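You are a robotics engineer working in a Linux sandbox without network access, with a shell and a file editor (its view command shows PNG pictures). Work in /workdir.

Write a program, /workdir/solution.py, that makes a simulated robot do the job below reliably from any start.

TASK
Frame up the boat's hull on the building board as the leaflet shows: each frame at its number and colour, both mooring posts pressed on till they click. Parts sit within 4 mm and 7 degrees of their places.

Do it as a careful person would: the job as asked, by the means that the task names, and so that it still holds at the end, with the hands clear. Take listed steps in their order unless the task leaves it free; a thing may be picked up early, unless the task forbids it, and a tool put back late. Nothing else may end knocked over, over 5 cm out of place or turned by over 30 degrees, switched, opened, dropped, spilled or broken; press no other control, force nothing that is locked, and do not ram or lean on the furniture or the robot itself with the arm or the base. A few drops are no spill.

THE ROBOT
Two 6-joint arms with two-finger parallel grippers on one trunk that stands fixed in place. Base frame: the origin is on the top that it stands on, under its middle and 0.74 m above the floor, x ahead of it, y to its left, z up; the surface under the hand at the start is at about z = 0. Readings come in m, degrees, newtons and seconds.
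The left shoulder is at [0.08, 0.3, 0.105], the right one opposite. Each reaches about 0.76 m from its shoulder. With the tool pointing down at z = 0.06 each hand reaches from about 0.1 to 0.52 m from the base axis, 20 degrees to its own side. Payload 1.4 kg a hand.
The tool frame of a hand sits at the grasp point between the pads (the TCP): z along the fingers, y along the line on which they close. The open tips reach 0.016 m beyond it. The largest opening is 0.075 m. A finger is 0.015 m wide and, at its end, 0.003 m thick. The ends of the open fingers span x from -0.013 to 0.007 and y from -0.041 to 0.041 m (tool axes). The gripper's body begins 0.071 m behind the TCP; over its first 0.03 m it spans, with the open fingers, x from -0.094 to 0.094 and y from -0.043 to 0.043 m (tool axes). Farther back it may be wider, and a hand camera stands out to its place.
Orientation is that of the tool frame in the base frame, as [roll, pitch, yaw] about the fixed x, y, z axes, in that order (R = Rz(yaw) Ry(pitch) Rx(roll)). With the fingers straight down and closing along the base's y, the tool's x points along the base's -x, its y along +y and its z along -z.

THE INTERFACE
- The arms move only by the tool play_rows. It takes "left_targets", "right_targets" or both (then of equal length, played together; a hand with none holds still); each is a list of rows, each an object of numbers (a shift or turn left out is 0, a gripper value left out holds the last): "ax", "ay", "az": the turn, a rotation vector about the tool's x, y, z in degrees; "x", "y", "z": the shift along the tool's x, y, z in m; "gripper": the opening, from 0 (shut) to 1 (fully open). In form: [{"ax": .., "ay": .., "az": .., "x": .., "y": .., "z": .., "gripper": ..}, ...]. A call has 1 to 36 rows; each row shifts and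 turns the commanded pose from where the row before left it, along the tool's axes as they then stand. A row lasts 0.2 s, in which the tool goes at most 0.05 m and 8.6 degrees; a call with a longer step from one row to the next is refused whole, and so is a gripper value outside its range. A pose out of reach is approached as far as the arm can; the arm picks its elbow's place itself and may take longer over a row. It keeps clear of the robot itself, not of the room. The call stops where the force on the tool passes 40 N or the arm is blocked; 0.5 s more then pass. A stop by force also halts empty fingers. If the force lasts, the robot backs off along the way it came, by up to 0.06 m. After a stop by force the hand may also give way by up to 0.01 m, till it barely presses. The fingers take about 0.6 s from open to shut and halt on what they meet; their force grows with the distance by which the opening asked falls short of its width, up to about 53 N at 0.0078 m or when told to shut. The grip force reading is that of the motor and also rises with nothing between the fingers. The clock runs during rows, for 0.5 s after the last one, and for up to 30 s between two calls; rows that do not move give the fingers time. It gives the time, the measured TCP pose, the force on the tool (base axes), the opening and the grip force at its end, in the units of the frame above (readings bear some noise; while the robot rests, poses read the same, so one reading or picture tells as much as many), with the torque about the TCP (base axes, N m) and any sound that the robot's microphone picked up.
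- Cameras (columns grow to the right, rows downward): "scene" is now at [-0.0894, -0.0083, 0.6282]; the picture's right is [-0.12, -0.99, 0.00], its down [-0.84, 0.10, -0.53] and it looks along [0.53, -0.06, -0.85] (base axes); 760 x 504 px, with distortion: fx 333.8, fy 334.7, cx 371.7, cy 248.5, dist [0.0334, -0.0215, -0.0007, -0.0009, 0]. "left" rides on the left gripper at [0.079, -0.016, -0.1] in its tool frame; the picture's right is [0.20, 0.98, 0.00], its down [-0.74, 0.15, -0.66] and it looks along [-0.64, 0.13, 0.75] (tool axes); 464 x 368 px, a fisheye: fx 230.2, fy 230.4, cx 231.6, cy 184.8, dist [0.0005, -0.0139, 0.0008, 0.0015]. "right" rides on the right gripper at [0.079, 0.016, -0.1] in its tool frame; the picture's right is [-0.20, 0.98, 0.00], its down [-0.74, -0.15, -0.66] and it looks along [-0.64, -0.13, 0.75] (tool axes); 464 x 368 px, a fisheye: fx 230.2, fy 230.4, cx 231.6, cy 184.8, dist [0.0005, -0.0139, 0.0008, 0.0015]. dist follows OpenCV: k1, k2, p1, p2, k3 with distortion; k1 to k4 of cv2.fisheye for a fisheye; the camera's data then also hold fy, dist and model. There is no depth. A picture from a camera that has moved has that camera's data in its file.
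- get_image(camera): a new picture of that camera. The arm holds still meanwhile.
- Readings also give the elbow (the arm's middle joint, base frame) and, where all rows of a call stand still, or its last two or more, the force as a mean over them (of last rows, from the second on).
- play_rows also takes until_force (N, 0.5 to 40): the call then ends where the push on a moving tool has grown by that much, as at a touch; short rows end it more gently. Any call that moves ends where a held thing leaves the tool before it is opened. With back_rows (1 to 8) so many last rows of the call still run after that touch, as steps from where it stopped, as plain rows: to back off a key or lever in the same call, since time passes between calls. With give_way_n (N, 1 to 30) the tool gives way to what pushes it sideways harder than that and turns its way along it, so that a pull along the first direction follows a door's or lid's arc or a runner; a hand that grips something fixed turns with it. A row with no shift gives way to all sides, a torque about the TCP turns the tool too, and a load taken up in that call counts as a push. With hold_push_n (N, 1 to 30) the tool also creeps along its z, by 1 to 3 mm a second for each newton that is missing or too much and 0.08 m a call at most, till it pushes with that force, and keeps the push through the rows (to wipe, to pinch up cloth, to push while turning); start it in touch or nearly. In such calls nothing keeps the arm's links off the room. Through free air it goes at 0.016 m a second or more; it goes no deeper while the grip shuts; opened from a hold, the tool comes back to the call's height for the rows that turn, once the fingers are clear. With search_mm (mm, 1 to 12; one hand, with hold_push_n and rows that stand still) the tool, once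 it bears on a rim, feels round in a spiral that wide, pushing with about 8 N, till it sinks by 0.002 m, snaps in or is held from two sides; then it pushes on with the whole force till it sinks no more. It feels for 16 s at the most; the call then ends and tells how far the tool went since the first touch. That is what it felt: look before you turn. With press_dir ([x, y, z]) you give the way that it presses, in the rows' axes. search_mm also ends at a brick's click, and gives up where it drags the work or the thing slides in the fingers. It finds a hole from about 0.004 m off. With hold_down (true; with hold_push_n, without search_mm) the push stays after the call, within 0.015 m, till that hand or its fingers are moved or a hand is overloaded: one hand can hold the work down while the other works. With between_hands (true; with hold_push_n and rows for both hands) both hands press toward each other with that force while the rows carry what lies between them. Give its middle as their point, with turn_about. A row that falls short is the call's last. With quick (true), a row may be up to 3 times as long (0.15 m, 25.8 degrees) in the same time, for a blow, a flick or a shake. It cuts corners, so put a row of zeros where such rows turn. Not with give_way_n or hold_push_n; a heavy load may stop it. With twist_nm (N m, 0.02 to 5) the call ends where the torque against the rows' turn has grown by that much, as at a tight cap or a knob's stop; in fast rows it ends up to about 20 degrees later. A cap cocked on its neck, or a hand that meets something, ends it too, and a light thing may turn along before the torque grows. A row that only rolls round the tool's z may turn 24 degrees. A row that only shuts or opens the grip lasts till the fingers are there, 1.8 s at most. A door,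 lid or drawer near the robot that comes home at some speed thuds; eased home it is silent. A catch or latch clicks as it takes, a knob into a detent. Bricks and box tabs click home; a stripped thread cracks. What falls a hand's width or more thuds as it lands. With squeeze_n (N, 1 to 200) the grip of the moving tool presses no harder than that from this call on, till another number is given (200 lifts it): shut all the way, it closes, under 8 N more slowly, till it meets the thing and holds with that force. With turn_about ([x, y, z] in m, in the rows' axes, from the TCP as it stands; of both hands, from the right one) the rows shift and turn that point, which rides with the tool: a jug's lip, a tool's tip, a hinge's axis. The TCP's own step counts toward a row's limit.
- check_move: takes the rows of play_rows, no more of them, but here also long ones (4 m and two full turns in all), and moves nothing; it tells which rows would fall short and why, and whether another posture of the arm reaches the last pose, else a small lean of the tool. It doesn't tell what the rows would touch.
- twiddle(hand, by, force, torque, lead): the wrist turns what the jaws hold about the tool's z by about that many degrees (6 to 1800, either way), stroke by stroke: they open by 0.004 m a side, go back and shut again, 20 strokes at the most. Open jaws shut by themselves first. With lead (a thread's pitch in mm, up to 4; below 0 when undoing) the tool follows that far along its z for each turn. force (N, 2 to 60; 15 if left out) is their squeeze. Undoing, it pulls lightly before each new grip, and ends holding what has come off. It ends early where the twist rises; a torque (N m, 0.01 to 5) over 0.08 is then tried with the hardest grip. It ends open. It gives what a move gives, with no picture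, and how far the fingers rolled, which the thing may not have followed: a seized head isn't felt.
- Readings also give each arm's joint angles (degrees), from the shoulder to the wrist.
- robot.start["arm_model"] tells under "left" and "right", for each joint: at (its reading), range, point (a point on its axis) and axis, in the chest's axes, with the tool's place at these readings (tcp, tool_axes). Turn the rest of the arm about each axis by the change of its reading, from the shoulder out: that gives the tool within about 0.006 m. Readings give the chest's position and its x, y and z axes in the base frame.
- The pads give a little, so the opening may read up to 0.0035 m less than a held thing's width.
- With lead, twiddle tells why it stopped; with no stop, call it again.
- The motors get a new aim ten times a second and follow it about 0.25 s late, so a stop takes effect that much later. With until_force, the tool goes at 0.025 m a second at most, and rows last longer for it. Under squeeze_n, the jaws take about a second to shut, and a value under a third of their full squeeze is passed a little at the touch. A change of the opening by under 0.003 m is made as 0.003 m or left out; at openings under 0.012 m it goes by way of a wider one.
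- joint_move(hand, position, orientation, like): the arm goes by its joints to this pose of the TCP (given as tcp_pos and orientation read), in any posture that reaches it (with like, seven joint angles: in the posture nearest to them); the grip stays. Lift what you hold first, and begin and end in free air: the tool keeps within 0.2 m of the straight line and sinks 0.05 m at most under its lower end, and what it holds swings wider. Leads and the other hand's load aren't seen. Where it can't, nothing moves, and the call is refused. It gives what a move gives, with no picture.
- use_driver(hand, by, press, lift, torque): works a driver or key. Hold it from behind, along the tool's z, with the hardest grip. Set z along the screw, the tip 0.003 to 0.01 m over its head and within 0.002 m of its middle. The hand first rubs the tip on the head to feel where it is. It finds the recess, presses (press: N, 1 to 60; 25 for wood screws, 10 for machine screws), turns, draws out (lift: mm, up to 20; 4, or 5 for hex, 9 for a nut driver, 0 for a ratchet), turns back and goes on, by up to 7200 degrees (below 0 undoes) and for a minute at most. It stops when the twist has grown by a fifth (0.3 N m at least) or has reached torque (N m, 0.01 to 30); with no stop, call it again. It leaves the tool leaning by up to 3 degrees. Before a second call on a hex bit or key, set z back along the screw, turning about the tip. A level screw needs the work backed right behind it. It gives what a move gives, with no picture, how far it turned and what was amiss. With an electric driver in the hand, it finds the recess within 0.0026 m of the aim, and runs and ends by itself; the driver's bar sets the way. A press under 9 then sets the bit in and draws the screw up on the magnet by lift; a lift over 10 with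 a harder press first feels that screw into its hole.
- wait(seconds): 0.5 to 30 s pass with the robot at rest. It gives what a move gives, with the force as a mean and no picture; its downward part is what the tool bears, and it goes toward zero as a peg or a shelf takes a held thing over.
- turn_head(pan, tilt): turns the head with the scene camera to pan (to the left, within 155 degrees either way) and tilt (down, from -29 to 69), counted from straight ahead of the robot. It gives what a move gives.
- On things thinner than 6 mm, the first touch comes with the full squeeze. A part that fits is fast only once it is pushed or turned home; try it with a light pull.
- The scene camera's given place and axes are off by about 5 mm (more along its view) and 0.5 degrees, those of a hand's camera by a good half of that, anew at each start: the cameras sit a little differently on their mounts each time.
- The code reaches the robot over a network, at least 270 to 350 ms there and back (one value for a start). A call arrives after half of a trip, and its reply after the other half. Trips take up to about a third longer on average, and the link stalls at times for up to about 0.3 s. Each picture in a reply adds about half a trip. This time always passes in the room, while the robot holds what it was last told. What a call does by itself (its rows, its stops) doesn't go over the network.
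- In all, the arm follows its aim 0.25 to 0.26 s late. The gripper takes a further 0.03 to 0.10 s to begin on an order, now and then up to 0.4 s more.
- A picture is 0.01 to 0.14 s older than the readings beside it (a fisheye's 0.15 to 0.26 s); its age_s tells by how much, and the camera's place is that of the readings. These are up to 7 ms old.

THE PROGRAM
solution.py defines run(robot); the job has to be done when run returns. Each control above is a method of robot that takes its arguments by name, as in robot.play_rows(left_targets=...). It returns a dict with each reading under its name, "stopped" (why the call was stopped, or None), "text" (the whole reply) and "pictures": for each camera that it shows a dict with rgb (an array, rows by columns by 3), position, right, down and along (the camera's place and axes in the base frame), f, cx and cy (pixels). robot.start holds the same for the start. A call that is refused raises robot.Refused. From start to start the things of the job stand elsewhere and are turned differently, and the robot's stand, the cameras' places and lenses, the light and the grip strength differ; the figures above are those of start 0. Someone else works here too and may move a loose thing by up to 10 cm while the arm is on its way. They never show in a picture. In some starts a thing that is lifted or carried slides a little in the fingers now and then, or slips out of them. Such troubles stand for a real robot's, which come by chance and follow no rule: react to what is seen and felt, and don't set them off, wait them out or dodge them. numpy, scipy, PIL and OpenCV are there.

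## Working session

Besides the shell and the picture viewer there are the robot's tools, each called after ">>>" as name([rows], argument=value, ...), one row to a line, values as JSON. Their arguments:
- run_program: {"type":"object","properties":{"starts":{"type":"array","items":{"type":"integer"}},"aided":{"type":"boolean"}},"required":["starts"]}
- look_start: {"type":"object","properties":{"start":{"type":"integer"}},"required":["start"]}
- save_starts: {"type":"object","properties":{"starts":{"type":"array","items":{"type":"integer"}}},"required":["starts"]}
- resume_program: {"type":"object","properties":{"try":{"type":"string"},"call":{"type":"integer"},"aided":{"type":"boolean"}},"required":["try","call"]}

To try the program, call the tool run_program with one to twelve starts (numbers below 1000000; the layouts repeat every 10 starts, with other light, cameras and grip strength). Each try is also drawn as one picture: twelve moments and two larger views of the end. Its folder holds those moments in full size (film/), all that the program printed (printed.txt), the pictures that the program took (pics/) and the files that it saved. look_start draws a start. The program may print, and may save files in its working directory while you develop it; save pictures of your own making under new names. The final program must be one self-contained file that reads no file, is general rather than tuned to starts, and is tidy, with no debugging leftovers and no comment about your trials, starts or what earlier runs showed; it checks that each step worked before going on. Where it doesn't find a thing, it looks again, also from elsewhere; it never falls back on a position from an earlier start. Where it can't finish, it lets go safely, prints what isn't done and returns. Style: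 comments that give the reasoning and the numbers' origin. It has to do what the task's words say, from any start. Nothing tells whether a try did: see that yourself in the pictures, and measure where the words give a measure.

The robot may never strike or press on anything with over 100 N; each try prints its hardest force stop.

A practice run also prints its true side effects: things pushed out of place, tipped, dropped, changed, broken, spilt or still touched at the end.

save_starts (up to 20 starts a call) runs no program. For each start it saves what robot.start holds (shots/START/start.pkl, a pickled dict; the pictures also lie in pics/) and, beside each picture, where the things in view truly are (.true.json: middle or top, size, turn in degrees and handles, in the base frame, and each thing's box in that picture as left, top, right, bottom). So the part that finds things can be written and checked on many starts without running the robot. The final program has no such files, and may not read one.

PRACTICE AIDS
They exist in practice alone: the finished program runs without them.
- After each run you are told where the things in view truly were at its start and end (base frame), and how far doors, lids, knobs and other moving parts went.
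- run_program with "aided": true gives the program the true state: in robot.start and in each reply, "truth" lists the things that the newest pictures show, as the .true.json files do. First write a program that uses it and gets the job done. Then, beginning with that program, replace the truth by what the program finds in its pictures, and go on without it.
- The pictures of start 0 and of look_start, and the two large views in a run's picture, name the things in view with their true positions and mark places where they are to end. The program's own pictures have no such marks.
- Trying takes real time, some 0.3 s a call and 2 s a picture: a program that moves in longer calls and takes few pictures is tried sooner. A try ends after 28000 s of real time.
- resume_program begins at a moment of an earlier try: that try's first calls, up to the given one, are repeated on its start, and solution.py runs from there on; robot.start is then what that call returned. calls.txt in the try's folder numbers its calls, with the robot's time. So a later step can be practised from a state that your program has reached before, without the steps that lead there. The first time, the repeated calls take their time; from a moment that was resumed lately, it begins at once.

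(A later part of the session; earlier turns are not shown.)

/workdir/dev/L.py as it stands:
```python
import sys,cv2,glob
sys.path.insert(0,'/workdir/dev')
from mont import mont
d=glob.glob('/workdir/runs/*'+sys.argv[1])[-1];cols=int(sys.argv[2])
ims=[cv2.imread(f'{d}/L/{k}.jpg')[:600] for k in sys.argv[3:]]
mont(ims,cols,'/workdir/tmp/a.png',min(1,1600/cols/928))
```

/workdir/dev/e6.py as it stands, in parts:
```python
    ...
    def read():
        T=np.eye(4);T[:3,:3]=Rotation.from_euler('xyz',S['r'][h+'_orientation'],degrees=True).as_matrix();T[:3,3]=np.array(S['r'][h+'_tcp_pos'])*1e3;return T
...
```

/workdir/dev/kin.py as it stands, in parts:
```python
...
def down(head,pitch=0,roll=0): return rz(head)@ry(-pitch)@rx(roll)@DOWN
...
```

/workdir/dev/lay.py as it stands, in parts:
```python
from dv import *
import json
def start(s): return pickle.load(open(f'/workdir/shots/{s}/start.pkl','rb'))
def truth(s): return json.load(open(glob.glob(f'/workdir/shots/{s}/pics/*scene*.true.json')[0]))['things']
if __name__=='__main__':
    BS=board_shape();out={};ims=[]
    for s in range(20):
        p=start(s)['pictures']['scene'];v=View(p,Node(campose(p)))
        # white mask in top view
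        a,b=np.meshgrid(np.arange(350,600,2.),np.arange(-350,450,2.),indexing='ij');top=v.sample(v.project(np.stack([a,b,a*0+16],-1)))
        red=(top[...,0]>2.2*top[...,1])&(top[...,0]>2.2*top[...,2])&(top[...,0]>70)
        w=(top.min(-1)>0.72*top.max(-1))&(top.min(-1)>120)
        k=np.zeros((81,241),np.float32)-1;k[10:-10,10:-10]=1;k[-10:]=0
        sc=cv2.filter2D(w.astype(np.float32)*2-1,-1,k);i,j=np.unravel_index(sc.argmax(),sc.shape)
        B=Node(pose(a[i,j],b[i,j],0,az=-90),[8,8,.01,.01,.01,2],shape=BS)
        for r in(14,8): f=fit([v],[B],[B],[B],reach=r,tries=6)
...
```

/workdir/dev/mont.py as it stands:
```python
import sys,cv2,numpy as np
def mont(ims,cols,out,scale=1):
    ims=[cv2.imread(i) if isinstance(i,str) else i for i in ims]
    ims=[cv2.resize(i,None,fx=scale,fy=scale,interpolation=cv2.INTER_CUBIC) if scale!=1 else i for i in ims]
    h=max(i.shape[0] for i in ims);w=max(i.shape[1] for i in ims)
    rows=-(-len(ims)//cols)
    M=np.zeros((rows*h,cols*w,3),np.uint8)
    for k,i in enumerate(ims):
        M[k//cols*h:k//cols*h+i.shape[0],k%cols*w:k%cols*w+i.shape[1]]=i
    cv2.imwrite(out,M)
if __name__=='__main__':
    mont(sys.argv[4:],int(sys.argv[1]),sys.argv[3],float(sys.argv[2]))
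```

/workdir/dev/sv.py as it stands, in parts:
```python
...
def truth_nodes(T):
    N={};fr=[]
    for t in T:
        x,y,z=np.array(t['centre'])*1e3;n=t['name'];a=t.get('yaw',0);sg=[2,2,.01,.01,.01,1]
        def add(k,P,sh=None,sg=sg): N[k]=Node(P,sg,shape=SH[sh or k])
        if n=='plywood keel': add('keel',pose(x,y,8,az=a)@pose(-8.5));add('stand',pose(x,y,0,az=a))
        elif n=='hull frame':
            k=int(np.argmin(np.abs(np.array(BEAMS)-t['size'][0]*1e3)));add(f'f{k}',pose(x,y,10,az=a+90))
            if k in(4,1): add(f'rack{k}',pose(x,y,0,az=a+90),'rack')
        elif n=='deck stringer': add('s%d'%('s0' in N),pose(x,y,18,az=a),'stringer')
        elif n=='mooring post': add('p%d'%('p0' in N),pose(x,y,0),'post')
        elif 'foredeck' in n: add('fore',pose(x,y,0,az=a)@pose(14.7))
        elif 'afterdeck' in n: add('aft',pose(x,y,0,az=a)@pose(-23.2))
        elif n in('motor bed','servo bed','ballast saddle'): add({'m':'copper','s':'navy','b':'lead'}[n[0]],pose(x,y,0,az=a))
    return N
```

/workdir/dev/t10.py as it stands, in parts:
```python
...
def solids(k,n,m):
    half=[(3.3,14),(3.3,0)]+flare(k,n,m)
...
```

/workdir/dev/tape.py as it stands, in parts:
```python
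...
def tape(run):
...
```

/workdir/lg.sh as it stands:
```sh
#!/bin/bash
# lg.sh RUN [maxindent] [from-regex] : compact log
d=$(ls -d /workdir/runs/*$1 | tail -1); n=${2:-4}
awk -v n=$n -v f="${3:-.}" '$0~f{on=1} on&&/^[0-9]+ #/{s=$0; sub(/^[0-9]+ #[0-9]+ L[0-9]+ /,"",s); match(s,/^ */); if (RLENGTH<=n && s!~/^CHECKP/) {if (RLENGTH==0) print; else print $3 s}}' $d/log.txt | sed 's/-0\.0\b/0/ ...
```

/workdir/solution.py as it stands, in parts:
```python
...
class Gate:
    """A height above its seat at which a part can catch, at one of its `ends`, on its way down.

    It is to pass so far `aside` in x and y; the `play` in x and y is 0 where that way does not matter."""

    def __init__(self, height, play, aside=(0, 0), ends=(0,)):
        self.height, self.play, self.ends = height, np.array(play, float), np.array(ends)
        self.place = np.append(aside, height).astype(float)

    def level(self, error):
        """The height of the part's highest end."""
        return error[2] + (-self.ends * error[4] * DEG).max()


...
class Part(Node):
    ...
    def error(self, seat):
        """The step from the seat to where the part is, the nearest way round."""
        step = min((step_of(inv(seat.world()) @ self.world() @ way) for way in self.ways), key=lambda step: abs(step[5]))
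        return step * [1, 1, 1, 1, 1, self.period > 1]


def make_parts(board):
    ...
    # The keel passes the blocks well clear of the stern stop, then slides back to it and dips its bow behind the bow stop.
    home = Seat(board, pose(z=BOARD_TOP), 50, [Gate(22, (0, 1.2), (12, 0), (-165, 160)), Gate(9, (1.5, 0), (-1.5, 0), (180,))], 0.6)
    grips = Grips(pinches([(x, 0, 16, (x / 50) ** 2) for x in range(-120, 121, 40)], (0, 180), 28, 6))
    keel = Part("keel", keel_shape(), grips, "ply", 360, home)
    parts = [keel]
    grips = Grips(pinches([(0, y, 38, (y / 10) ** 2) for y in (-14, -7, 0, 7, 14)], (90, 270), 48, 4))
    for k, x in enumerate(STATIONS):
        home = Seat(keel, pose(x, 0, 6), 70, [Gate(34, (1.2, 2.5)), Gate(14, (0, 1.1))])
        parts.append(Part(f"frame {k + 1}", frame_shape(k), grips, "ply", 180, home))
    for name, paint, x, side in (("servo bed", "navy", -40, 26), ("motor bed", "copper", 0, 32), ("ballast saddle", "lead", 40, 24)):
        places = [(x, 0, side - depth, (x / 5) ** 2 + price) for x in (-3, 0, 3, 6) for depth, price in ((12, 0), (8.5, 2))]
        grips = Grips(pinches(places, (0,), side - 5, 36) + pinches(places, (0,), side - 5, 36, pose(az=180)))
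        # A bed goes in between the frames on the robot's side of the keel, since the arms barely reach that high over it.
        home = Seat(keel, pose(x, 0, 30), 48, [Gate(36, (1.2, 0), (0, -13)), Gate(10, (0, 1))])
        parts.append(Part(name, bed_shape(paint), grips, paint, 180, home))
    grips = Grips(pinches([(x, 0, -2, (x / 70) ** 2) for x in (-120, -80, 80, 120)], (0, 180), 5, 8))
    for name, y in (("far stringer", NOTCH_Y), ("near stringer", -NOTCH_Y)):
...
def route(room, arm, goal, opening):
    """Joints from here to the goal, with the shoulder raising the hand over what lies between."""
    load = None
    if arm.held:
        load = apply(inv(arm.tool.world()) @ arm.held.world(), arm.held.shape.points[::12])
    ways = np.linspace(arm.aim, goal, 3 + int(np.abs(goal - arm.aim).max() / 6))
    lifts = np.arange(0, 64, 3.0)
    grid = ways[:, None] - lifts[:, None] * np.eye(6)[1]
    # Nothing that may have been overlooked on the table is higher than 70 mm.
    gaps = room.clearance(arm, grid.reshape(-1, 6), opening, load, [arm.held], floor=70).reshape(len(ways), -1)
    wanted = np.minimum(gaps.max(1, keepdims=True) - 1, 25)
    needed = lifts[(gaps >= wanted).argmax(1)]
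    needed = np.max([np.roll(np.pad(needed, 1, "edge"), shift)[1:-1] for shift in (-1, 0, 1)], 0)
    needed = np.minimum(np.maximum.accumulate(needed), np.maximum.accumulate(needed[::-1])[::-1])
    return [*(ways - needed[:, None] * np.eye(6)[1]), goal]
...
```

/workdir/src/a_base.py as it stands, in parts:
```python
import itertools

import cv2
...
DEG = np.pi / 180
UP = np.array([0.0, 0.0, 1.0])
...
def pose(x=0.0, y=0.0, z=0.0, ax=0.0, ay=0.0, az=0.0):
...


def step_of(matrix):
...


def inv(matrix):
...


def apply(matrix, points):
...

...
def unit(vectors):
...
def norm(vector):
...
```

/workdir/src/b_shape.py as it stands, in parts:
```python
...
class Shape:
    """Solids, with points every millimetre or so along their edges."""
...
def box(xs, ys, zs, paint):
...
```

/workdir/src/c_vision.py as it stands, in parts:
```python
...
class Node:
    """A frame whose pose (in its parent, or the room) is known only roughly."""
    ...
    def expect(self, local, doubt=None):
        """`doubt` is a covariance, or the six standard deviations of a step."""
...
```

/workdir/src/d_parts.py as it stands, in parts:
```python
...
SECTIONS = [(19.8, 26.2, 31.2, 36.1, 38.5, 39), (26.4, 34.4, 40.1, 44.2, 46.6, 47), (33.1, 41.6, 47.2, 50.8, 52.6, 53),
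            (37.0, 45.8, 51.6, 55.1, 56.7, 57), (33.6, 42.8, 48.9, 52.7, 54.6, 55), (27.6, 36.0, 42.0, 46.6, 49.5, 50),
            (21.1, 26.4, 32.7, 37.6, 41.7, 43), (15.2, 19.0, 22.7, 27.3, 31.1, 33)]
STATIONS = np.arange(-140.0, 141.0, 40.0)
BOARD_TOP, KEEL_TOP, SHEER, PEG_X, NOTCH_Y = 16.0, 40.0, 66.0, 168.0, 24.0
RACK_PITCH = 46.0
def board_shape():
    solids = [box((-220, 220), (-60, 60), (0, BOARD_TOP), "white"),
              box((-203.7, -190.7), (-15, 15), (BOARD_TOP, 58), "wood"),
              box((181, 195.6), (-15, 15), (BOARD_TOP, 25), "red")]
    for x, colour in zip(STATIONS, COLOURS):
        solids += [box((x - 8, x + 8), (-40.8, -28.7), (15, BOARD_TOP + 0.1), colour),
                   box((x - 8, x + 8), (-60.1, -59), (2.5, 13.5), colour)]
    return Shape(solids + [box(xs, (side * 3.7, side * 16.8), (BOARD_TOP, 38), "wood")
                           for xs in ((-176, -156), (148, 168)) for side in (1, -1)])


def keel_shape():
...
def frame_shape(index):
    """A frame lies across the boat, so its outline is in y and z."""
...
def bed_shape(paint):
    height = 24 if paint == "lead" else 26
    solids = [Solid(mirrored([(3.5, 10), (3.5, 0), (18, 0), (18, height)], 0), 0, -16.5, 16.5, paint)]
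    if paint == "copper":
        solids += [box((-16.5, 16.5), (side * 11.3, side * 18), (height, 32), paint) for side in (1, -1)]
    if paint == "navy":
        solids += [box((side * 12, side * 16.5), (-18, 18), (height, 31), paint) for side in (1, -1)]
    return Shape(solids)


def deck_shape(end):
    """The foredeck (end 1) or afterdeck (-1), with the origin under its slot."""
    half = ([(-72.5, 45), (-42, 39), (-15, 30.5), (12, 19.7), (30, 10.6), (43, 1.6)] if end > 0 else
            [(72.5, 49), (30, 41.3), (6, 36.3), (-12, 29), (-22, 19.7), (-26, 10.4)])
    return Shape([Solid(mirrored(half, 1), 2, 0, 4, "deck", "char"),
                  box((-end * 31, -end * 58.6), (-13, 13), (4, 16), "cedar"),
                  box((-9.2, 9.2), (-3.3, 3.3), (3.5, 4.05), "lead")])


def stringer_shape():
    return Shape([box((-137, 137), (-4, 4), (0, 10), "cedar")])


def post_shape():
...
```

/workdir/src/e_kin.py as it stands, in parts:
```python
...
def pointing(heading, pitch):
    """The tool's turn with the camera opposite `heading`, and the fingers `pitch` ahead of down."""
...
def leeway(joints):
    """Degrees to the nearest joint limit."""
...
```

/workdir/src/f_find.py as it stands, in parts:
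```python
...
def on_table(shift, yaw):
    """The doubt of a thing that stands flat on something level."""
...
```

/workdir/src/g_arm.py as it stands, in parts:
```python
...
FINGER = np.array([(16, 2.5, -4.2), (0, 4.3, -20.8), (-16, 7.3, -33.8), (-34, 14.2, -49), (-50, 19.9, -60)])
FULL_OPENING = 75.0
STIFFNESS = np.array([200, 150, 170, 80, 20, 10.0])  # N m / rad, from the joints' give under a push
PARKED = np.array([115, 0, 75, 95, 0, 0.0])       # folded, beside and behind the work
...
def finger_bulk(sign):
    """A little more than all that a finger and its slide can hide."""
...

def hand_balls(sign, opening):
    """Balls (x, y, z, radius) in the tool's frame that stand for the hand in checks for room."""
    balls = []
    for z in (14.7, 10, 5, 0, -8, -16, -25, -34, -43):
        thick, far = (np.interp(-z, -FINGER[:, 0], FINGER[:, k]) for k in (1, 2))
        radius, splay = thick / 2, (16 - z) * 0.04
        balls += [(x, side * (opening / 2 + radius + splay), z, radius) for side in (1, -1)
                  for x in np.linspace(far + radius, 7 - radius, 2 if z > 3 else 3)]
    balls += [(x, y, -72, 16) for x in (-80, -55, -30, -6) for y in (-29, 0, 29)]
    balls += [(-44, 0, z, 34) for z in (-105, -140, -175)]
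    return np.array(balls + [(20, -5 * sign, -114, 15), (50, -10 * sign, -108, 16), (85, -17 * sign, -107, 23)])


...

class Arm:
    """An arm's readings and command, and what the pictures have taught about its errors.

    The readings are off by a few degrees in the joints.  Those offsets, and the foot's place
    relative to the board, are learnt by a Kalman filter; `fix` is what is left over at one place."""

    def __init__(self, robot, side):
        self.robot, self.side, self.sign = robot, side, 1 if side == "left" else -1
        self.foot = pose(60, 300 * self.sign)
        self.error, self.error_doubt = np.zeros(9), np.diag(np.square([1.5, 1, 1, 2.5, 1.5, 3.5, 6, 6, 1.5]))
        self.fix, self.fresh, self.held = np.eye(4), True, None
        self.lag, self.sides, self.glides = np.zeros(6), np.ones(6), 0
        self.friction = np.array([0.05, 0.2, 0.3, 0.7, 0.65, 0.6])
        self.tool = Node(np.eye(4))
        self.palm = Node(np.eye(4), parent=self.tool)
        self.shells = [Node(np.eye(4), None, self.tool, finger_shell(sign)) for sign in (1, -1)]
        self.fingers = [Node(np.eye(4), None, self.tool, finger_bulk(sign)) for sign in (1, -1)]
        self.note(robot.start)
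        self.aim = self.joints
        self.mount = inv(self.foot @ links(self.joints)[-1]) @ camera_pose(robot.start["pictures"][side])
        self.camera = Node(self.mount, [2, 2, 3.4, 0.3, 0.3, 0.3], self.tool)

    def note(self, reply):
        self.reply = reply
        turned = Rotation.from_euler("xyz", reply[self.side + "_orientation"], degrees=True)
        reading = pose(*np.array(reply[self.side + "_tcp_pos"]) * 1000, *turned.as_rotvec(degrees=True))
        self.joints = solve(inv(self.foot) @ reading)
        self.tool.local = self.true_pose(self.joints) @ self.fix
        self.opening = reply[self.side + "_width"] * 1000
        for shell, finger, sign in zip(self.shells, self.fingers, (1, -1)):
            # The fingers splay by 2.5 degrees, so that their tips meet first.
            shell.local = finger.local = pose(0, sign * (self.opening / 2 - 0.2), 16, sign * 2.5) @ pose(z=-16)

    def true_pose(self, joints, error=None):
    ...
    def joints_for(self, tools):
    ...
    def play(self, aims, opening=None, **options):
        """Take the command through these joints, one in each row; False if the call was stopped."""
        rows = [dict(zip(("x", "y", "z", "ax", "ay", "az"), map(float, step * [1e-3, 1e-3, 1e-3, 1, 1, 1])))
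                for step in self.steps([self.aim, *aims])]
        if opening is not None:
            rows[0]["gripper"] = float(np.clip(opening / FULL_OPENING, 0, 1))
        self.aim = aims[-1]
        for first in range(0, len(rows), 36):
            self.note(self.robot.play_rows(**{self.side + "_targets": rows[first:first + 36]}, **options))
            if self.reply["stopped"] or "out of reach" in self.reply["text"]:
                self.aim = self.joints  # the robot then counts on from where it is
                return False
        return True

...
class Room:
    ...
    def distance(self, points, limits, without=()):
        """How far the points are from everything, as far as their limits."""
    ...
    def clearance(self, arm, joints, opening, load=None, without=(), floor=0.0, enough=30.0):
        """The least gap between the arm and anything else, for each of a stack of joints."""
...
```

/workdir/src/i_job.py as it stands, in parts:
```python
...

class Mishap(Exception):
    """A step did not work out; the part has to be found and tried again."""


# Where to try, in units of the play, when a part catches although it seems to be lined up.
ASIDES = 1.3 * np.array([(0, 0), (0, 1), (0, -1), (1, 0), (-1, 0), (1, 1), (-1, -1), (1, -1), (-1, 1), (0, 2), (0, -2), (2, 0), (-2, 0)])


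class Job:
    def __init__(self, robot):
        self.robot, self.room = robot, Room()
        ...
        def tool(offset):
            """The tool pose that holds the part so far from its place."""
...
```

```bash
cd /workdir && python3 dev/L.py 023_start14 2 234 235 245 246 && W=200 ./lg.sh 023_start14 8 "PLAN far" | sed -n 12,50p
```

```text
1034 #583 L231 closed 6.90 off [0.4 1.8 -1.5 0 0.2 0.3]
L232 watch (0.89,36) (0.87,549) tool [-0.4 -1.1 -1.7 0.2 0.1 -0.2] palm [-1.2 -0.3 -0.3 -0.2 -0.4 -0.3]
L232 lag [-0.5 0 0.1 1.6 0.7 0.8] [-0.3 -0.6 5.1]
L233 watch (0.97,35) (0.88,543) tool [2.2 -0.3 -0.2 -0.1 0 0.2] palm [-1.3 -0.4 0.1 -0.2 -0.2 -0.3]
L233 hover [2.5 0.6 2.7 0.4 0 0.1]
L234 watch (0.94,35) (0.88,565) tool [0.76 -0.27 -0.80 -0.02 -0.08 0.04] palm [-1.3 -0.4 0.3 -0.2 -0.2 -0.3]
L234 peck [-0.14 0.36 0.86 0.72 -0.06 0.08]
L234 gate 10 [-1.5 2.6 9.2 1.8 0.3 0]
L235 watch (0.94,31) (0.88,484) tool [-1.3 0.3 0.4 0 0 -0.3] palm [-1.3 -0.3 0 -0.3 -0.4 -0.3]
L235 STUCK [-1.3 1.0 9.9 3.6 0.5 0.4]
L236 watch (0.77,35) (0.85,548) tool [-0.31 -0.21 -0.35 0.03 -0.12 0.10] palm [-1.4 -0.4 0.3 -0.2 -0.2 -0.3]
L236 lag [-0.5 -0.2 -0.1 1.4 0.5 0.6] [0 -0.2 1.4]
L237 watch (0.94,35) (0.88,570) tool [0.79 -0.13 0.85 -0.05 0.07 0.16] palm [-1.5 -0.4 0.3 -0.2 -0.4 -0.3]
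L237 hover [0.75 0.96 -0.48 0.05 0.04 -0.11]
L238 watch (0.89,35) (0.89,575) tool [-0.05 -0.15 -0.22 0.00 -0.02 0.04] palm [-1.5 -0.4 0.4 -0.2 -0.4 -0.3]
L238 peck [-0.94 -0.38 -0.68 0.02 0.00 -0.15]
L239 watch (1.00,35) (0.89,582) tool [-0.51 0.56 0.69 -0.14 -0.01 -0.03] palm [-1.6 -0.3 0.4 -0.4 -0.4 -0.3]
L239 peck [-0.6 -2.6 0.1 -0.2 0 0.1]
L240 watch (1.00,34) (0.87,574) tool [-1.0 0.1 -0.1 0 -0.1 -0.1] palm [-1.6 -0.4 0.5 -0.2 -0.3 -0.3]
L240 peck [-1.2 0.3 4.2 0.3 0 -0.2]
L241 watch (0.97,34) (0.88,584) tool [-0.76 0.46 0.62 -0.07 0.03 -0.04] palm [-1.6 -0.4 0.4 -0.2 -0.4 -0.3]
L241 peck [-1.2 0.6 2.0 0.3 0.1 -0.2]
L241 gate 10 [-2.8 3.4 9.4 1.3 0.6 -0.2]
L242 watch (1.00,26) (0.84,495) tool [0.22 0.32 -0.08 0.04 0.27 -0.34] palm [-1.9 -0.4 -0.2 -0.1 -1.4 -0.2]
L242 STUCK [-2.2 1.5 10.9 3.2 1.2 0]
L243 watch (0.80,35) (0.86,556) tool [-0.34 -0.55 -0.25 0.07 -0.18 0.13] palm [-1.5 -0.4 0.5 -0.2 -0.1 -0.3]
L243 lag [-0.4 0.1 0.3 1.8 0.5 0.6] [-0.56 0.61 0.62]
L244 watch (0.97,35) (0.87,565) tool [2.2 -1.0 -0.7 0.1 0 0.3] palm [-1.7 -0.4 0.2 -0.2 -0.7 -0.2]
L244 hover [1.9 1.1 -0.3 -0.2 0.4 -0.3]
L245 watch (0.94,35) (0.89,581) tool [0.40 -0.08 -0.01 -0.02 -0.00 0.08] palm [-1.8 -0.4 0.7 -0.4 -0.3 -0.2]
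L245 peck [-0.41 -0.12 0.28 -0.29 -0.00 -0.14]
L245 gate 10 [-1.1 2.9 8.9 0.6 0.4 -0.3]
L246 watch (0.97,29) (0.85,492) tool [-0.99 0.67 0.08 -0.04 0.01 -0.26] palm [-2.0 -0.5 -0.1 -0.1 -1.6 -0.1]
L246 STUCK [-1.2 0.8 11.9 2.7 1.5 -0.1]
L247 watch (0.83,35) (0.90,564) tool [0.09 -0.27 -0.53 0.06 -0.02 0.14] palm [-1.5 -0.4 0.4 -0.3 -0.2 -0.2]
1085 #616 L247 MISHAP the far stringer does not go in
1085 #616 L247 CRASH Traceback (most recent call last):
```

View /workdir/tmp/a.png

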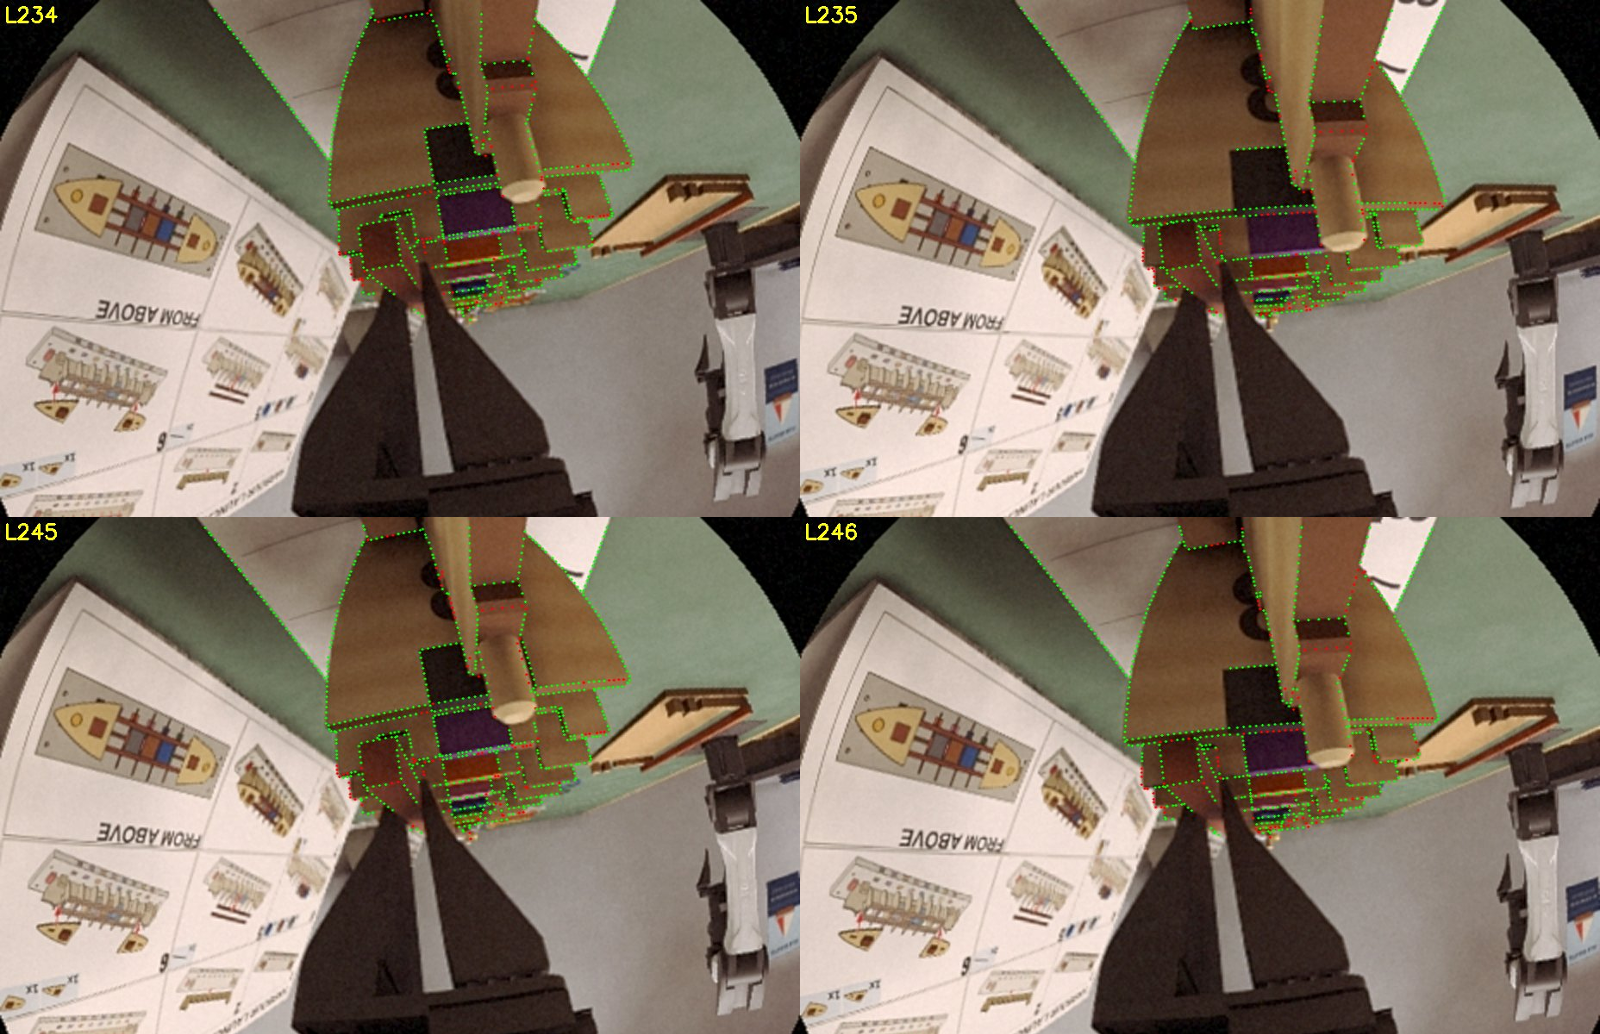

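```bash
cd /workdir && cat dev/tape.py dev/ck.py dev/p4.py dev/pl.sh; python3 - <<'E'
import pickle
for run in ('020_start16','020_start12'):
    f=open(f'/workdir/runs/{run}/tape.pkl','rb'); T=[]
    while True:
        try: T.append(pickle.load(f))
        except EOFError: break
    for n,k,r in T[-4:]:
        if n=='get_image': continue
        s='left' if 'left_targets' in k else 'right'
        print(run,n,len(k.get(s+'_targets',[])),r['time'],r[s+'_tcp_pos'],r[s+'_width'],r[s+'_gripper_force'],r['stopped'])
E
```

```text
from dv import *
def tape(run):
    d=glob.glob('/workdir/runs/*'+run)[-1];out=[]
    with open(d+'/tape.pkl','rb') as f:
        while True:
            try: out.append(pickle.load(f))
            except EOFError: return out
def joints(T,h):
    foot=pose(60,300 if h=='left' else -300);C=toolpose(T[0][2],h);out=[]
    for i,(n,kw,r) in enumerate(T):
        if n=='get_image':
            if kw['camera']==h: out.append((i,'pic',None,solve(inv(foot)@campose(r['pictures'][h])@inv(inv(toolpose(T[0][2],h))@campose(T[0][2]['pictures'][h]))),None))
            continue
        if h+'_targets' not in kw: continue
        for row in kw[h+'_targets']: C=C@pose(*[row.get(k,0)*s for k,s in zip(('x','y','z','ax','ay','az'),(1e3,1e3,1e3,1,1,1))])
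        R=toolpose(r,h);out.append((i,len(kw[h+'_targets']),solve(inv(foot)@C),solve(inv(foot)@R),R[:3,3]-C[:3,3],r[h+'_force']))
        if r['stopped']: C=R
    return out
if __name__=='__main__':
    last=None
    for o in joints(tape(sys.argv[1]),sys.argv[2]):
        if int(sys.argv[3])<=o[0]<=int(sys.argv[4]):
            if o[1]=='pic': print('     pic moved',o[3]-last[3]) if abs(o[3]-last[3]).max()>0.12 else 0
            else: print(o[0],o[1],o[2].round(0),'dcmd',o[2]-last[2],'lag',o[3]-o[2],o[4].round(1),o[5])
        if o[1]!='pic': last=o
# load checkpoints / replay looks offline
from tape import *
def log(*a): pass
import dv as _dv
for _f in sorted(glob.glob("/workdir/src/[i-z]_*.py")): exec(open(_f).read())
class Un(pickle.Unpickler):
    def persistent_load(self, n): return globals()[n]
def cks(run):
    d=glob.glob('/workdir/runs/*'+run)[-1]
    return sorted(glob.glob(d+'/ck_*.pkl'),key=lambda f:float(os.path.basename(f).split('_')[1]))
def job_of(f): return Un(open(f,'rb')).load()[0]
def viewof(job,arm,pic):
    j=solve(inv(arm.foot)@camera_pose(pic)@inv(arm.mount))
    tool=Node(arm.true_pose(j),[3,3,3,1,1,1]);return View(pic,Node(arm.camera.local,None,tool)),tool
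# offline planner run on the ten layouts (survey cached)
from ck import *
from sv import L11
from lay import start
import time
class R: pass
def mkjob(s):
    r=R();r.start=start(s);job=Job(r);f=f'../tmp/sv{s}.pkl'
    p=L11(s)[3]['pic'];job.overview=lambda pan=0:Search(View(p,Node(campose(p))))
    if not os.path.exists(f):
        job.survey()
        pickle.dump(([b.local for b in [job.board,job.stand]+job.racks],[(q.local,None if q.seat is None else job.slots.index(q.seat) if q in job.frames else -1,None if q.seat is None else (q.seat.local,q.seat.rise)) for q in job.parts],job.room.gaps),open(f,'wb'))
        return mkjob(s)
    B,P,job.room.gaps=pickle.load(open(f,'rb'))
    for b,l in zip([job.board,job.stand]+job.racks,B): b.local=l
    job.room.bodies=[job.board,job.stand]+job.racks
    for q,(l,k,st) in zip(job.parts,P):
        if k is None: continue
        q.rest_in(job.slots[k] if k>=0 else Seat(job.stand if q is job.keel or q in job.stringers else None,*st),on_table(1,1));job.room.bodies.append(q)
    return job
if __name__=='__main__':
  groups=eval(sys.argv[1])
  for s in map(int,sys.argv[2:]):
    job=mkjob(s);t0=time.time();out=[]
    for g,group in enumerate(job.steps):
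        while True:
            todo=[p for p in group if not p.done and p.seat]
            if not todo: break
            if g not in groups:
                for p in todo: p.rest_in(p.home,on_table(1,1));p.done=True
                continue
            m=job.choose(todo)
            if m is None:
                out.append('NONE:'+','.join(p.name for p in todo))
                for p in todo: p.rest_in(p.home,on_table(1,1));p.done=True
                continue
            part,(arm,grip,seat,way,price)=m;job.last=part
            q=arm.joints_for(seat.world()@way@part.grips.poses[grip]);pit=np.arccos(-(seat.world()@way@part.grips.poses[grip])[2,2])/DEG
            out.append(f"{part.name.replace('frame ','f')[:5]}:{arm.side[0]}{'' if seat is part.home else '>'}{price:.0f}/p{pit:.0f}e{q[2]:.0f}")
            part.rest_in(seat,on_table(1,1));part.expect(seat.local@way);part.done=seat is part.home
    print(s,step_of(job.board.local)[:2].round(),f'{time.time()-t0:.0f}s',' '.join(out),flush=True)
cd /workdir/dev; python3 p4.py "$1" 0 1 2 3 4 > ../tmp/p1.txt 2>&1 & python3 p4.py "$1" 5 6 7 8 9 > ../tmp/p2.txt 2>&1; wait; cat ../tmp/p1.txt ../tmp/p2.txt
020_start16 play_rows 5 199.3 [0.239, -0.3888, 0.0637] 0.0135 0.0 None
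020_start16 play_rows 2 200.8 [0.2393, -0.3895, 0.0635] 0.003 59.9 None
020_start16 play_rows 7 203.3 [0.2436, -0.3898, 0.1284] 0.0 41.7 stopped in row 7 (right hand): the held thing left the tool; the commanded pose is now the measured one
020_start12 play_rows 4 631.1 [0.2962, -0.0025, 0.028] 0.0462 0.0 None
020_start12 play_rows 2 632.6 [0.2963, -0.0035, 0.0279] 0.0353 49.7 None
020_start12 play_rows 3 634.1 [0.2977, -0.0064, 0.0447] 0.0357 0.0 None
020_start12 play_rows 19 635.2 [0.298, -0.0068, 0.0535] 0.0 36.1 stopped in row 1 (left hand): the held thing left the tool; the commanded pose is now the measured one
```

```bash
cd /workdir && cp -r src tmp/src_023 && cat > src/h_plan.py <<'E'
# ---------------------------------------------------------------- parts, grips and seats

def pinches(places, headings, level, width):
    """Ways to hold an upright part, as (tool pose in the part's frame, width, price).

    A place is (x, y, the height that no finger may pass, price); the pads are to meet the part at height `level`."""
    rows = []
    for (x, y, floor, price), heading, pitch in itertools.product(places, headings, range(-15, 61, 5)):
        rise = 5.6 * abs(np.sin(pitch * DEG))  # half the tip's width
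        ahead = max(level - floor - rise, 0) * np.tan(pitch * DEG) * 0.6
        tip = pose(x, y, floor + rise, az=heading) @ pose(ahead) @ pointing(0, pitch)
        rows.append((tip @ inv(TIP), width, price + (max(pitch - 25, -pitch, 0) / 15) ** 2))
    return rows


def clamps(points, axis, width, depths):
    """Ways to hold a fallen part from any side, closing along one of its axes with the tips so far past a point."""
    closing = (pose(az=-90), np.eye(4), pose(ax=90))[axis]
    return [(pose(*point) @ closing @ pose(ay=angle) @ pose(z=depth, az=flip) @ inv(TIP), width, 4 / depth)
            for point, depth, angle, flip in itertools.product(points, depths, range(0, 360, 10), (0, 180))]


class Grips:
    def __init__(self, rows):
        self.poses, self.widths, self.prices = map(np.array, zip(*rows))


class Gate:
    """A height above its seat at which a part can catch, at one of its `ends`, on its way down.

    It is to pass so far `aside` in x and y; the `play` in x and y is 0 where that way does not matter."""

    def __init__(self, height, play, aside=(0, 0), ends=(0,)):
        self.height, self.play, self.ends = height, np.array(play, float), np.array(ends)
        self.place = np.append(aside, height).astype(float)

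    def level(self, error):
        """The height of the part's highest end."""
        return error[2] + (-self.ends * error[4] * DEG).max()

    def hover(self, tilt):
        """Where the part's lowest end is a good 2 mm above the gate, even when it is 0.3 degrees off."""
        return self.place + UP * (2 + (self.ends * tilt * DEG).max() + np.ptp(self.ends) / 200)


class Seat:
    """A place for a part, in the frame of what bears it (None for the table, or in the `air`).

    The part is clear of its neighbours `rise` above the place, and goes in with this `tilt` about y."""

    def __init__(self, bearer, local, rise, gates=(), tilt=0.0, air=False):
        self.bearer, self.local, self.rise, self.gates, self.tilt, self.air = bearer, local, rise, gates, tilt, air

    def world(self):
        return self.local if self.bearer is None else self.bearer.world() @ self.local

    def passes(self):
        """Offsets, in the room, at which the hand needs room on its way in and out."""
        offsets = [0 * UP, 10 * UP] + ([gate.place + 8 * UP for gate in self.gates] or [20 * UP])
        offsets = np.array(offsets + [np.append(offsets[2][:2], max(self.rise, LOOK_HEIGHT))])
        return offsets * UP + offsets * (1 - UP) @ self.world()[:3, :3].T


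class Part(Node):
    """A loose part; it looks the same after a turn by `period` (1 for a round one), and so in all its `ways`.

    The `grips` can put it into one of its `homes`, the `rescues` only get it off the table, where it
    can lie on one of its `faces` (given as turns)."""

    def __init__(self, name, shape, paint, period, homes, grips, rescues=(), faces=()):
        super().__init__(np.eye(4), on_table(1, 1), None, shape)
        self.name, self.paint, self.period, self.homes = name, paint, period, homes
        self.middle, self.faces = shape.corners.mean(0), [np.eye(4)] + [pose(0, 0, 0, *face) for face in faces]
        turns = [pose(az=yaw) for yaw in range(0, 360, max(period, 30))]
        if len(shape.solids) == 1 and shape.solids[0].is_box:  # a plain bar has no top or bottom
            turns += [one @ pose(ax=180) for one in turns]
        self.ways = np.array([pose(*self.middle) @ one @ pose(*-self.middle) for one in turns])
        self.grips, self.rescues = Grips(grips), Grips(grips + [row for row in rescues if self.spares(*row[:2])])
        self.seat, self.done = None, False

    def spares(self, hold, width):
        """Whether the open hand keeps clear of the part."""
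        balls = hand_balls(1, width + 2 * OPEN_GAP)
        return (self.shape.distance(apply(hold, balls[:, :3]), balls[:, 3] + 4) > balls[:, 3] + 3).all()

    def rest_in(self, seat, doubt):
        self.seat, self.parent = seat, seat.bearer
        self.expect(seat.local, doubt)

    def error(self, seat):
        """The step from the seat to where the part is, the nearest way round."""
        step = min((step_of(inv(seat.world()) @ self.world() @ way) for way in self.ways), key=lambda step: norm(step[3:]))
        return step * [1, 1, 1, 1, 1, self.period > 1]


def make_parts(board):
    """The parts in the leaflet's order."""
    # The keel passes the blocks well clear of the stern stop, then slides back to it and dips its bow behind the bow stop.
    gates = [Gate(22, (0, 1.2), (12, 0), (-165, 160)), Gate(9, (1.5, 0), (-1.5, 0), (180,))]
    keel = Part("keel", keel_shape(), "ply", 360, [Seat(board, pose(z=BOARD_TOP), 50, gates, 0.6)],
                pinches([(x, 0, 16, (x / 50) ** 2) for x in range(-120, 121, 40)], (0, 180), 28, 6),
                clamps([(x, 0, 20) for x in (-40, 0, 40)], 2, 40, (2, 6)), [(90, 0, 0), (-90, 0, 0)])
    parts = [keel]
    for k, x in enumerate(STATIONS):
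        homes = [Seat(keel, pose(x, 0, 6, az=yaw), 70, [Gate(34, (1.2, 2.5)), Gate(14, (0, 1.1))]) for yaw in (0, 180)]
        side = SECTIONS[k][-2] - 10
        parts.append(Part(f"frame {k + 1}", frame_shape(k), "ply", 180, homes,
                          pinches([(0, y, 38, (y / 10) ** 2) for y in (-14, -7, 0, 7, 14)], (90,), 48, 4),
                          clamps([(0, 11, 30), (0, -11, 30)], 2, 60, (1, 5))
                          + clamps([(0, side, 42), (0, 12, 10)], 0, 4, (6,)), [(0, 90, 0)]))
    for name, paint, x, side in (("servo bed", "navy", -40, 26), ("motor bed", "copper", 0, 32), ("ballast saddle", "lead", 40, 24)):
        # A bed goes in between the frames on the robot's side of the keel, since the arms barely reach that high over it.
        homes = [Seat(keel, pose(x, 0, 28, az=90 - 90 * sign), 50, [Gate(38, (1.2, 0), (0, -13 * sign)), Gate(12, (0, 1))])
                 for sign in (1, -1)]
        places = [(x, 0, side - depth, (x / 5) ** 2 + price) for x in (-3, 0, 3, 6) for depth, price in ((12, 0), (8.5, 2))]
        parts.append(Part(name, bed_shape(paint), paint, 180, homes, pinches(places, (0,), side - 5, 36),
                          clamps([(0, 0, 16)], 1, 36, (4,)) + clamps([(0, 0, 16)], 0, 33, (4,)),
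                          [(90, 0, 0), (0, 90, 0), (180, 0, 0)]))
    # The camera cannot see a held stringer's far end.  So the near end goes in first and is set against
    # the end frame; the far end then drops in by itself.
    gates = [Gate(10, (2, 0.9), (-2.5, 0), (0, 37)), Gate(0, (1, 0), (0.3, 0))]
    homes = [Seat(keel, pose(0, y, 56, az=yaw) @ pose(100), 25, gates, 3) for y in (NOTCH_Y, -NOTCH_Y) for yaw in (0, 180)]
    for name in ("first stringer", "second stringer"):
        parts.append(Part(name, stringer_shape(), "cedar", 180, homes, pinches([(-20, 0, -1, 0), (20, 0, -1, 2)], (0, 180), 5, 8),
                          clamps([(-100, 0, 5)], 2, 10, (3,)) + clamps([(-100, 0, 5)], 1, 8, (4,)), [(90, 0, 0)]))
    for name, end in (("afterdeck", -1), ("foredeck", 1)):
        places = [(-end * 44.8, 0, 5.5, 0)]
        homes = [Seat(keel, pose(end * PEG_X, 0, SHEER), 30, [Gate(15, (2, 0.8)), Gate(4, (0.7, 0.7))])]
        parts.append(Part(name, deck_shape(end), "deck", 360, homes,
                          pinches(places, (0, 180), 11, 26) + pinches(places, (90, 270), 11, 27.6)))
    homes = [Seat(keel, pose(x, 0, 70, az=yaw), 25, [Gate(11, (0.8, 0.8))]) for x in (-PEG_X, PEG_X) for yaw in range(0, 360, 30)]
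    for name in ("first post", "second post"):
        parts.append(Part(name, post_shape(), "brass", 1, homes, pinches([(0, 0, 5, 0)], (0,), 13, 16.8), (), [(0, 90, 0)]))
    return parts


# ---------------------------------------------------------------- planning

OPEN_GAP, RELEASE_GAP = 5.0, 2.5  # between each finger and the part, before taking it and after letting go
LOOK_HEIGHT = 40.0
STOP_PRICE = 7.0
Move = collections.namedtuple("Move", "price arm way hold width seat")


def outward(tools):
    """The way in which open fingers come off what lies between them: upward if they can, else straight back."""
    closing = tools[..., :3, 1]
    return unit(np.where(np.abs(closing[..., 2:]) < 0.85, UP - closing * closing[..., 2:], -tools[..., :3, 2]))


def cheapest(moves):
    return min((move for move in moves if move and np.isfinite(move.price)), key=lambda move: move.price, default=None)


class Planner:
    """Finds a part's next move by pricing every arm, grip and seat."""

    def __init__(self, room, arms, part, homes):
        self.room, self.arms, self.part, self.homes = room, arms, part, homes
        self.ends = {arm: self.strain(arm, homes, part.grips, RELEASE_GAP) for arm in arms}

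    def strain(self, arm, seats, grips, gap, chosen=True):
        """For each seat and each grip, the price of the hand's lack of room there.

        8 mm of room are plenty; near a joint's limit, a degree counts as a millimetre."""
        tools = np.array([seat.world() @ pose(ay=seat.tilt) for seat in seats])[:, None] @ grips.poses
        passes = np.stack([seat.passes() for seat in seats], 1)[:, :, None]
        stack = np.repeat(tools[None], len(passes), 0)
        stack[..., :3, 3] += passes * (1 - UP) + passes[..., 2:] * outward(tools)
        joints = arm.joints_for(stack)
        ease = np.minimum(leeway(joints).min(0) - 2, 8.0) * chosen
        stretched = ((36 - joints[:-1, ..., 2].min(0)).clip(0) / 5) ** 2  # a nearly straight elbow is hard to steer
        for width, there in itertools.product(set(grips.widths), joints):
            some = (ease > 0) & (grips.widths == width)
            if some.any():
                gaps = self.room.clearance(arm, there[some], width + 2 * gap, without=[self.part], floor=-2, enough=8)
                ease[some] = np.minimum(ease[some], gaps)
        return np.where(ease > 0, (8 - ease) ** 2 / 8 + 3 / (ease + 0.2).clip(0.2) + stretched, np.inf)

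    def takes(self, arm, places, grips, chosen=True):
        """Prices by place, way and grip; a place is a pose and how far the part has to rise from it."""
        seats = [Seat(None, place @ way, rise) for place, rise in places for way in self.part.ways]
        return self.strain(arm, seats, grips, OPEN_GAP, chosen).reshape(len(places), len(self.part.ways), -1) + grips.prices

    def onward(self, arm, stops):
        """The price of bringing the part home from each of the stops."""
        end = self.ends[arm].min(0)
        return (self.takes(arm, [(stop.world(), stop.rise) for stop in stops], self.part.grips, np.isfinite(end)) + end).min((1, 2))

    def starts(self, grips):
        holders = [arm for arm in self.arms if arm.held is self.part]
        return {arm: self.takes(arm, [(self.part.world(), self.part.seat.rise)], grips)[0] for arm in self.arms if arm not in holders}

    def move(self, arm, grips, start, seats, ends):
        prices = start.min(0) + ends
        seat, grip = np.unravel_index(prices.argmin(), prices.shape)
        return Move(prices.min(), arm, self.part.ways[start[:, grip].argmin()], grips.poses[grip], grips.widths[grip], seats[seat])

    def home(self):
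        grips = self.part.grips
        return cheapest(self.move(arm, grips, start, self.homes, self.ends[arm]) for arm, start in self.starts(grips).items())

    def to_stop(self, stops, grips, onward=None):
        """The best move to one of the stops; unless given, the price of going home from there counts too."""
        if not stops:
            return None
        if onward is None:
            onward = np.min([self.onward(arm, stops) for arm in self.arms], 0)
        moves = []
        for arm, start in self.starts(grips).items():
            ends = self.strain(arm, stops, grips, RELEASE_GAP, np.isfinite(start.min(0) + onward[:, None]))
            moves.append(self.move(arm, grips, start, stops, ends + onward[:, None] + STOP_PRICE))
        return cheapest(moves)

    def to_other_hand(self):
        """The best way to hold the part up, upright, so that the other hand can take it home."""
        grips, moves = self.part.rescues, []
        stops = [Seat(None, pose(x, y, z, az=yaw) @ pose(*-self.part.middle), 10, air=True)
                 for x, y, z, yaw in itertools.product((260, 330), (-70, 0, 70), (170, 230), range(0, 360, 30))]
        for arm, start in self.starts(grips).items():
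            (other,) = set(self.arms) - {arm}
            onward = self.onward(other, stops)
            ends = self.strain(arm, stops, grips, RELEASE_GAP, np.isfinite(start.min(0) + onward[:, None]))
            for _ in range(25):  # the giving hand is in the way, so the best grips are priced again with it
                move = self.move(arm, grips, start, stops, ends + onward[:, None])
                if not np.isfinite(move.price):
                    break
                hand = hand_bodies(Node(move.seat.world() @ move.hold), move.width)
                self.room.bodies += hand
                more = self.onward(other, [move.seat])[0] - onward[stops.index(move.seat)]
                del self.room.bodies[-len(hand):]
                moves.append(move._replace(price=move.price + more + 2 * STOP_PRICE))
                ends[:, (grips.poses == move.hold).all((1, 2))] = np.inf
        return cheapest(moves)


def route(room, arm, goal, opening):
    """Joints from here to the goal, with the shoulder raising the hand over what lies between."""
    load = None
    if arm.held:
        load = apply(inv(arm.tool.world()) @ arm.held.world(), arm.held.shape.points[::12])
    ways = np.linspace(arm.aim, goal, 3 + int(np.abs(goal - arm.aim).max() / 6))
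    lifts = np.arange(0, 64, 3.0)
    grid = ways[:, None] - lifts[:, None] * np.eye(6)[1]
    # Nothing that may have been overlooked on the table is higher than 70 mm.
    gaps = room.clearance(arm, grid.reshape(-1, 6), opening, load, [arm.held], floor=70).reshape(len(ways), -1)
    wanted = np.minimum(gaps.max(1, keepdims=True) - 1, 25)
    needed = lifts[(gaps >= wanted).argmax(1)]
    needed = np.max([np.roll(np.pad(needed, 1, "edge"), shift)[1:-1] for shift in (-1, 0, 1)], 0)
    needed = np.minimum(np.maximum.accumulate(needed), np.maximum.accumulate(needed[::-1])[::-1])
    return [*(ways - needed[:, None] * np.eye(6)[1]), goal]


E
python3 - <<'E'
import re
p='/workdir/src/a_base.py'; s=open(p).read(); s=s.replace("import itertools\n","import collections\nimport itertools\n"); open(p,'w').write(s)
p='/workdir/src/d_parts.py'; s=open(p).read()
s=s.replace("BOARD_TOP, KEEL_TOP, SHEER, PEG_X, NOTCH_Y = 16.0,","BOARD_TOP, KEEL_TOP, SHEER, PEG_X, NOTCH_Y = 18.0,")
s=s.replace("(0, BOARD_TOP), \"white\"","(2, BOARD_TOP), \"white\"").replace("(BOARD_TOP, 58)","(BOARD_TOP, 60)").replace("(BOARD_TOP, 25)","(BOARD_TOP, 27)").replace("(15, BOARD_TOP + 0.1)","(17, BOARD_TOP + 0.1)").replace("(2.5, 13.5)","(4.5, 15.5)").replace("(BOARD_TOP, 38)","(BOARD_TOP, 40)")
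s=s.replace("[(3.5, 10), (3.5, 0), (18, 0), (18, height)]","[(3.5, 12), (3.5, 0), (18, 0), (18, height)]")
s=s.replace('''def stringer_shape():
    return Shape([box((-137, 137), (-4, 4), (0, 10), "cedar")])''','''def stringer_shape():
    """The origin is where it lies in the outermost notch at the end that is held."""
    return Shape([box((-237, 37), (-4, 4), (0, 10), "cedar")])''')
open(p,'w').write(s)
p='/workdir/src/g_arm.py'; s=open(p).read()
s=s.replace('FULL_OPENING = 75.0\n','TIP = pose(1.4, 0, 16)  # between the fingers\' ends\nFULL_OPENING = 75.0\n')
s=s.replace('''def hand_balls(sign, opening):''','''def finger_pose(sign, opening):
    """The fingers splay by 2.5 degrees, so that their tips meet first."""
    return pose(0, sign * (opening / 2 - 0.2), 16, sign * 2.5) @ pose(z=-16)


FINGER_BULKS = {sign: finger_bulk(sign) for sign in (1, -1)}
WRIST_BULK = Shape([box((-80, -8), (-36, 36), (-215, -90), "hand"), box((-8, 108), (-38, 38), (-130, -86), "hand")])


def hand_bodies(tool, opening):
    """A hand as something that hides things and is in the way."""
    return [Node(finger_pose(sign, opening), None, tool, FINGER_BULKS[sign]) for sign in (1, -1)] + [
        Node(np.eye(4), None, tool, WRIST_BULK)]


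def hand_balls(sign, opening):''')
s=s.replace("        self.fingers = [Node(np.eye(4), None, self.tool, finger_bulk(sign)) for sign in (1, -1)]\n","")
s=s.replace('''        for shell, finger, sign in zip(self.shells, self.fingers, (1, -1)):
            # The fingers splay by 2.5 degrees, so that their tips meet first.
            shell.local = finger.local = pose(0, sign * (self.opening / 2 - 0.2), 16, sign * 2.5) @ pose(z=-16)
''','''        self.fingers = hand_bodies(self.tool, self.opening)[:2]
        for shell, finger in zip(self.shells, self.fingers):
            shell.local = finger.local
''')
s=s.replace('''            if self.reply["stopped"] or "out of reach" in self.reply["text"]:
                self.aim = self.joints  # the robot then counts on from where it is
                return False
''','''            stopped = self.reply["stopped"] or "out of reach" in self.reply["text"]
            if stopped:
                self.aim = self.joints  # the robot then counts on from where it is
            if self.held and (self.opening < 1.2 or "left the tool" in self.reply["text"]):
                raise Slip(f"the {self.held.name} slipped out of the fingers")
            if stopped:
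                return False
''')
s=s.replace('''class Arm:
''','''class Mishap(Exception):
    """A step did not work out and has to be tried again."""


class Slip(Mishap):
    """The held part has fallen."""


class Arm:
''')
s=s.rstrip('\n')+'\n\n\n'
open(p,'w').write(s)
E
```

```text
(no output)
```

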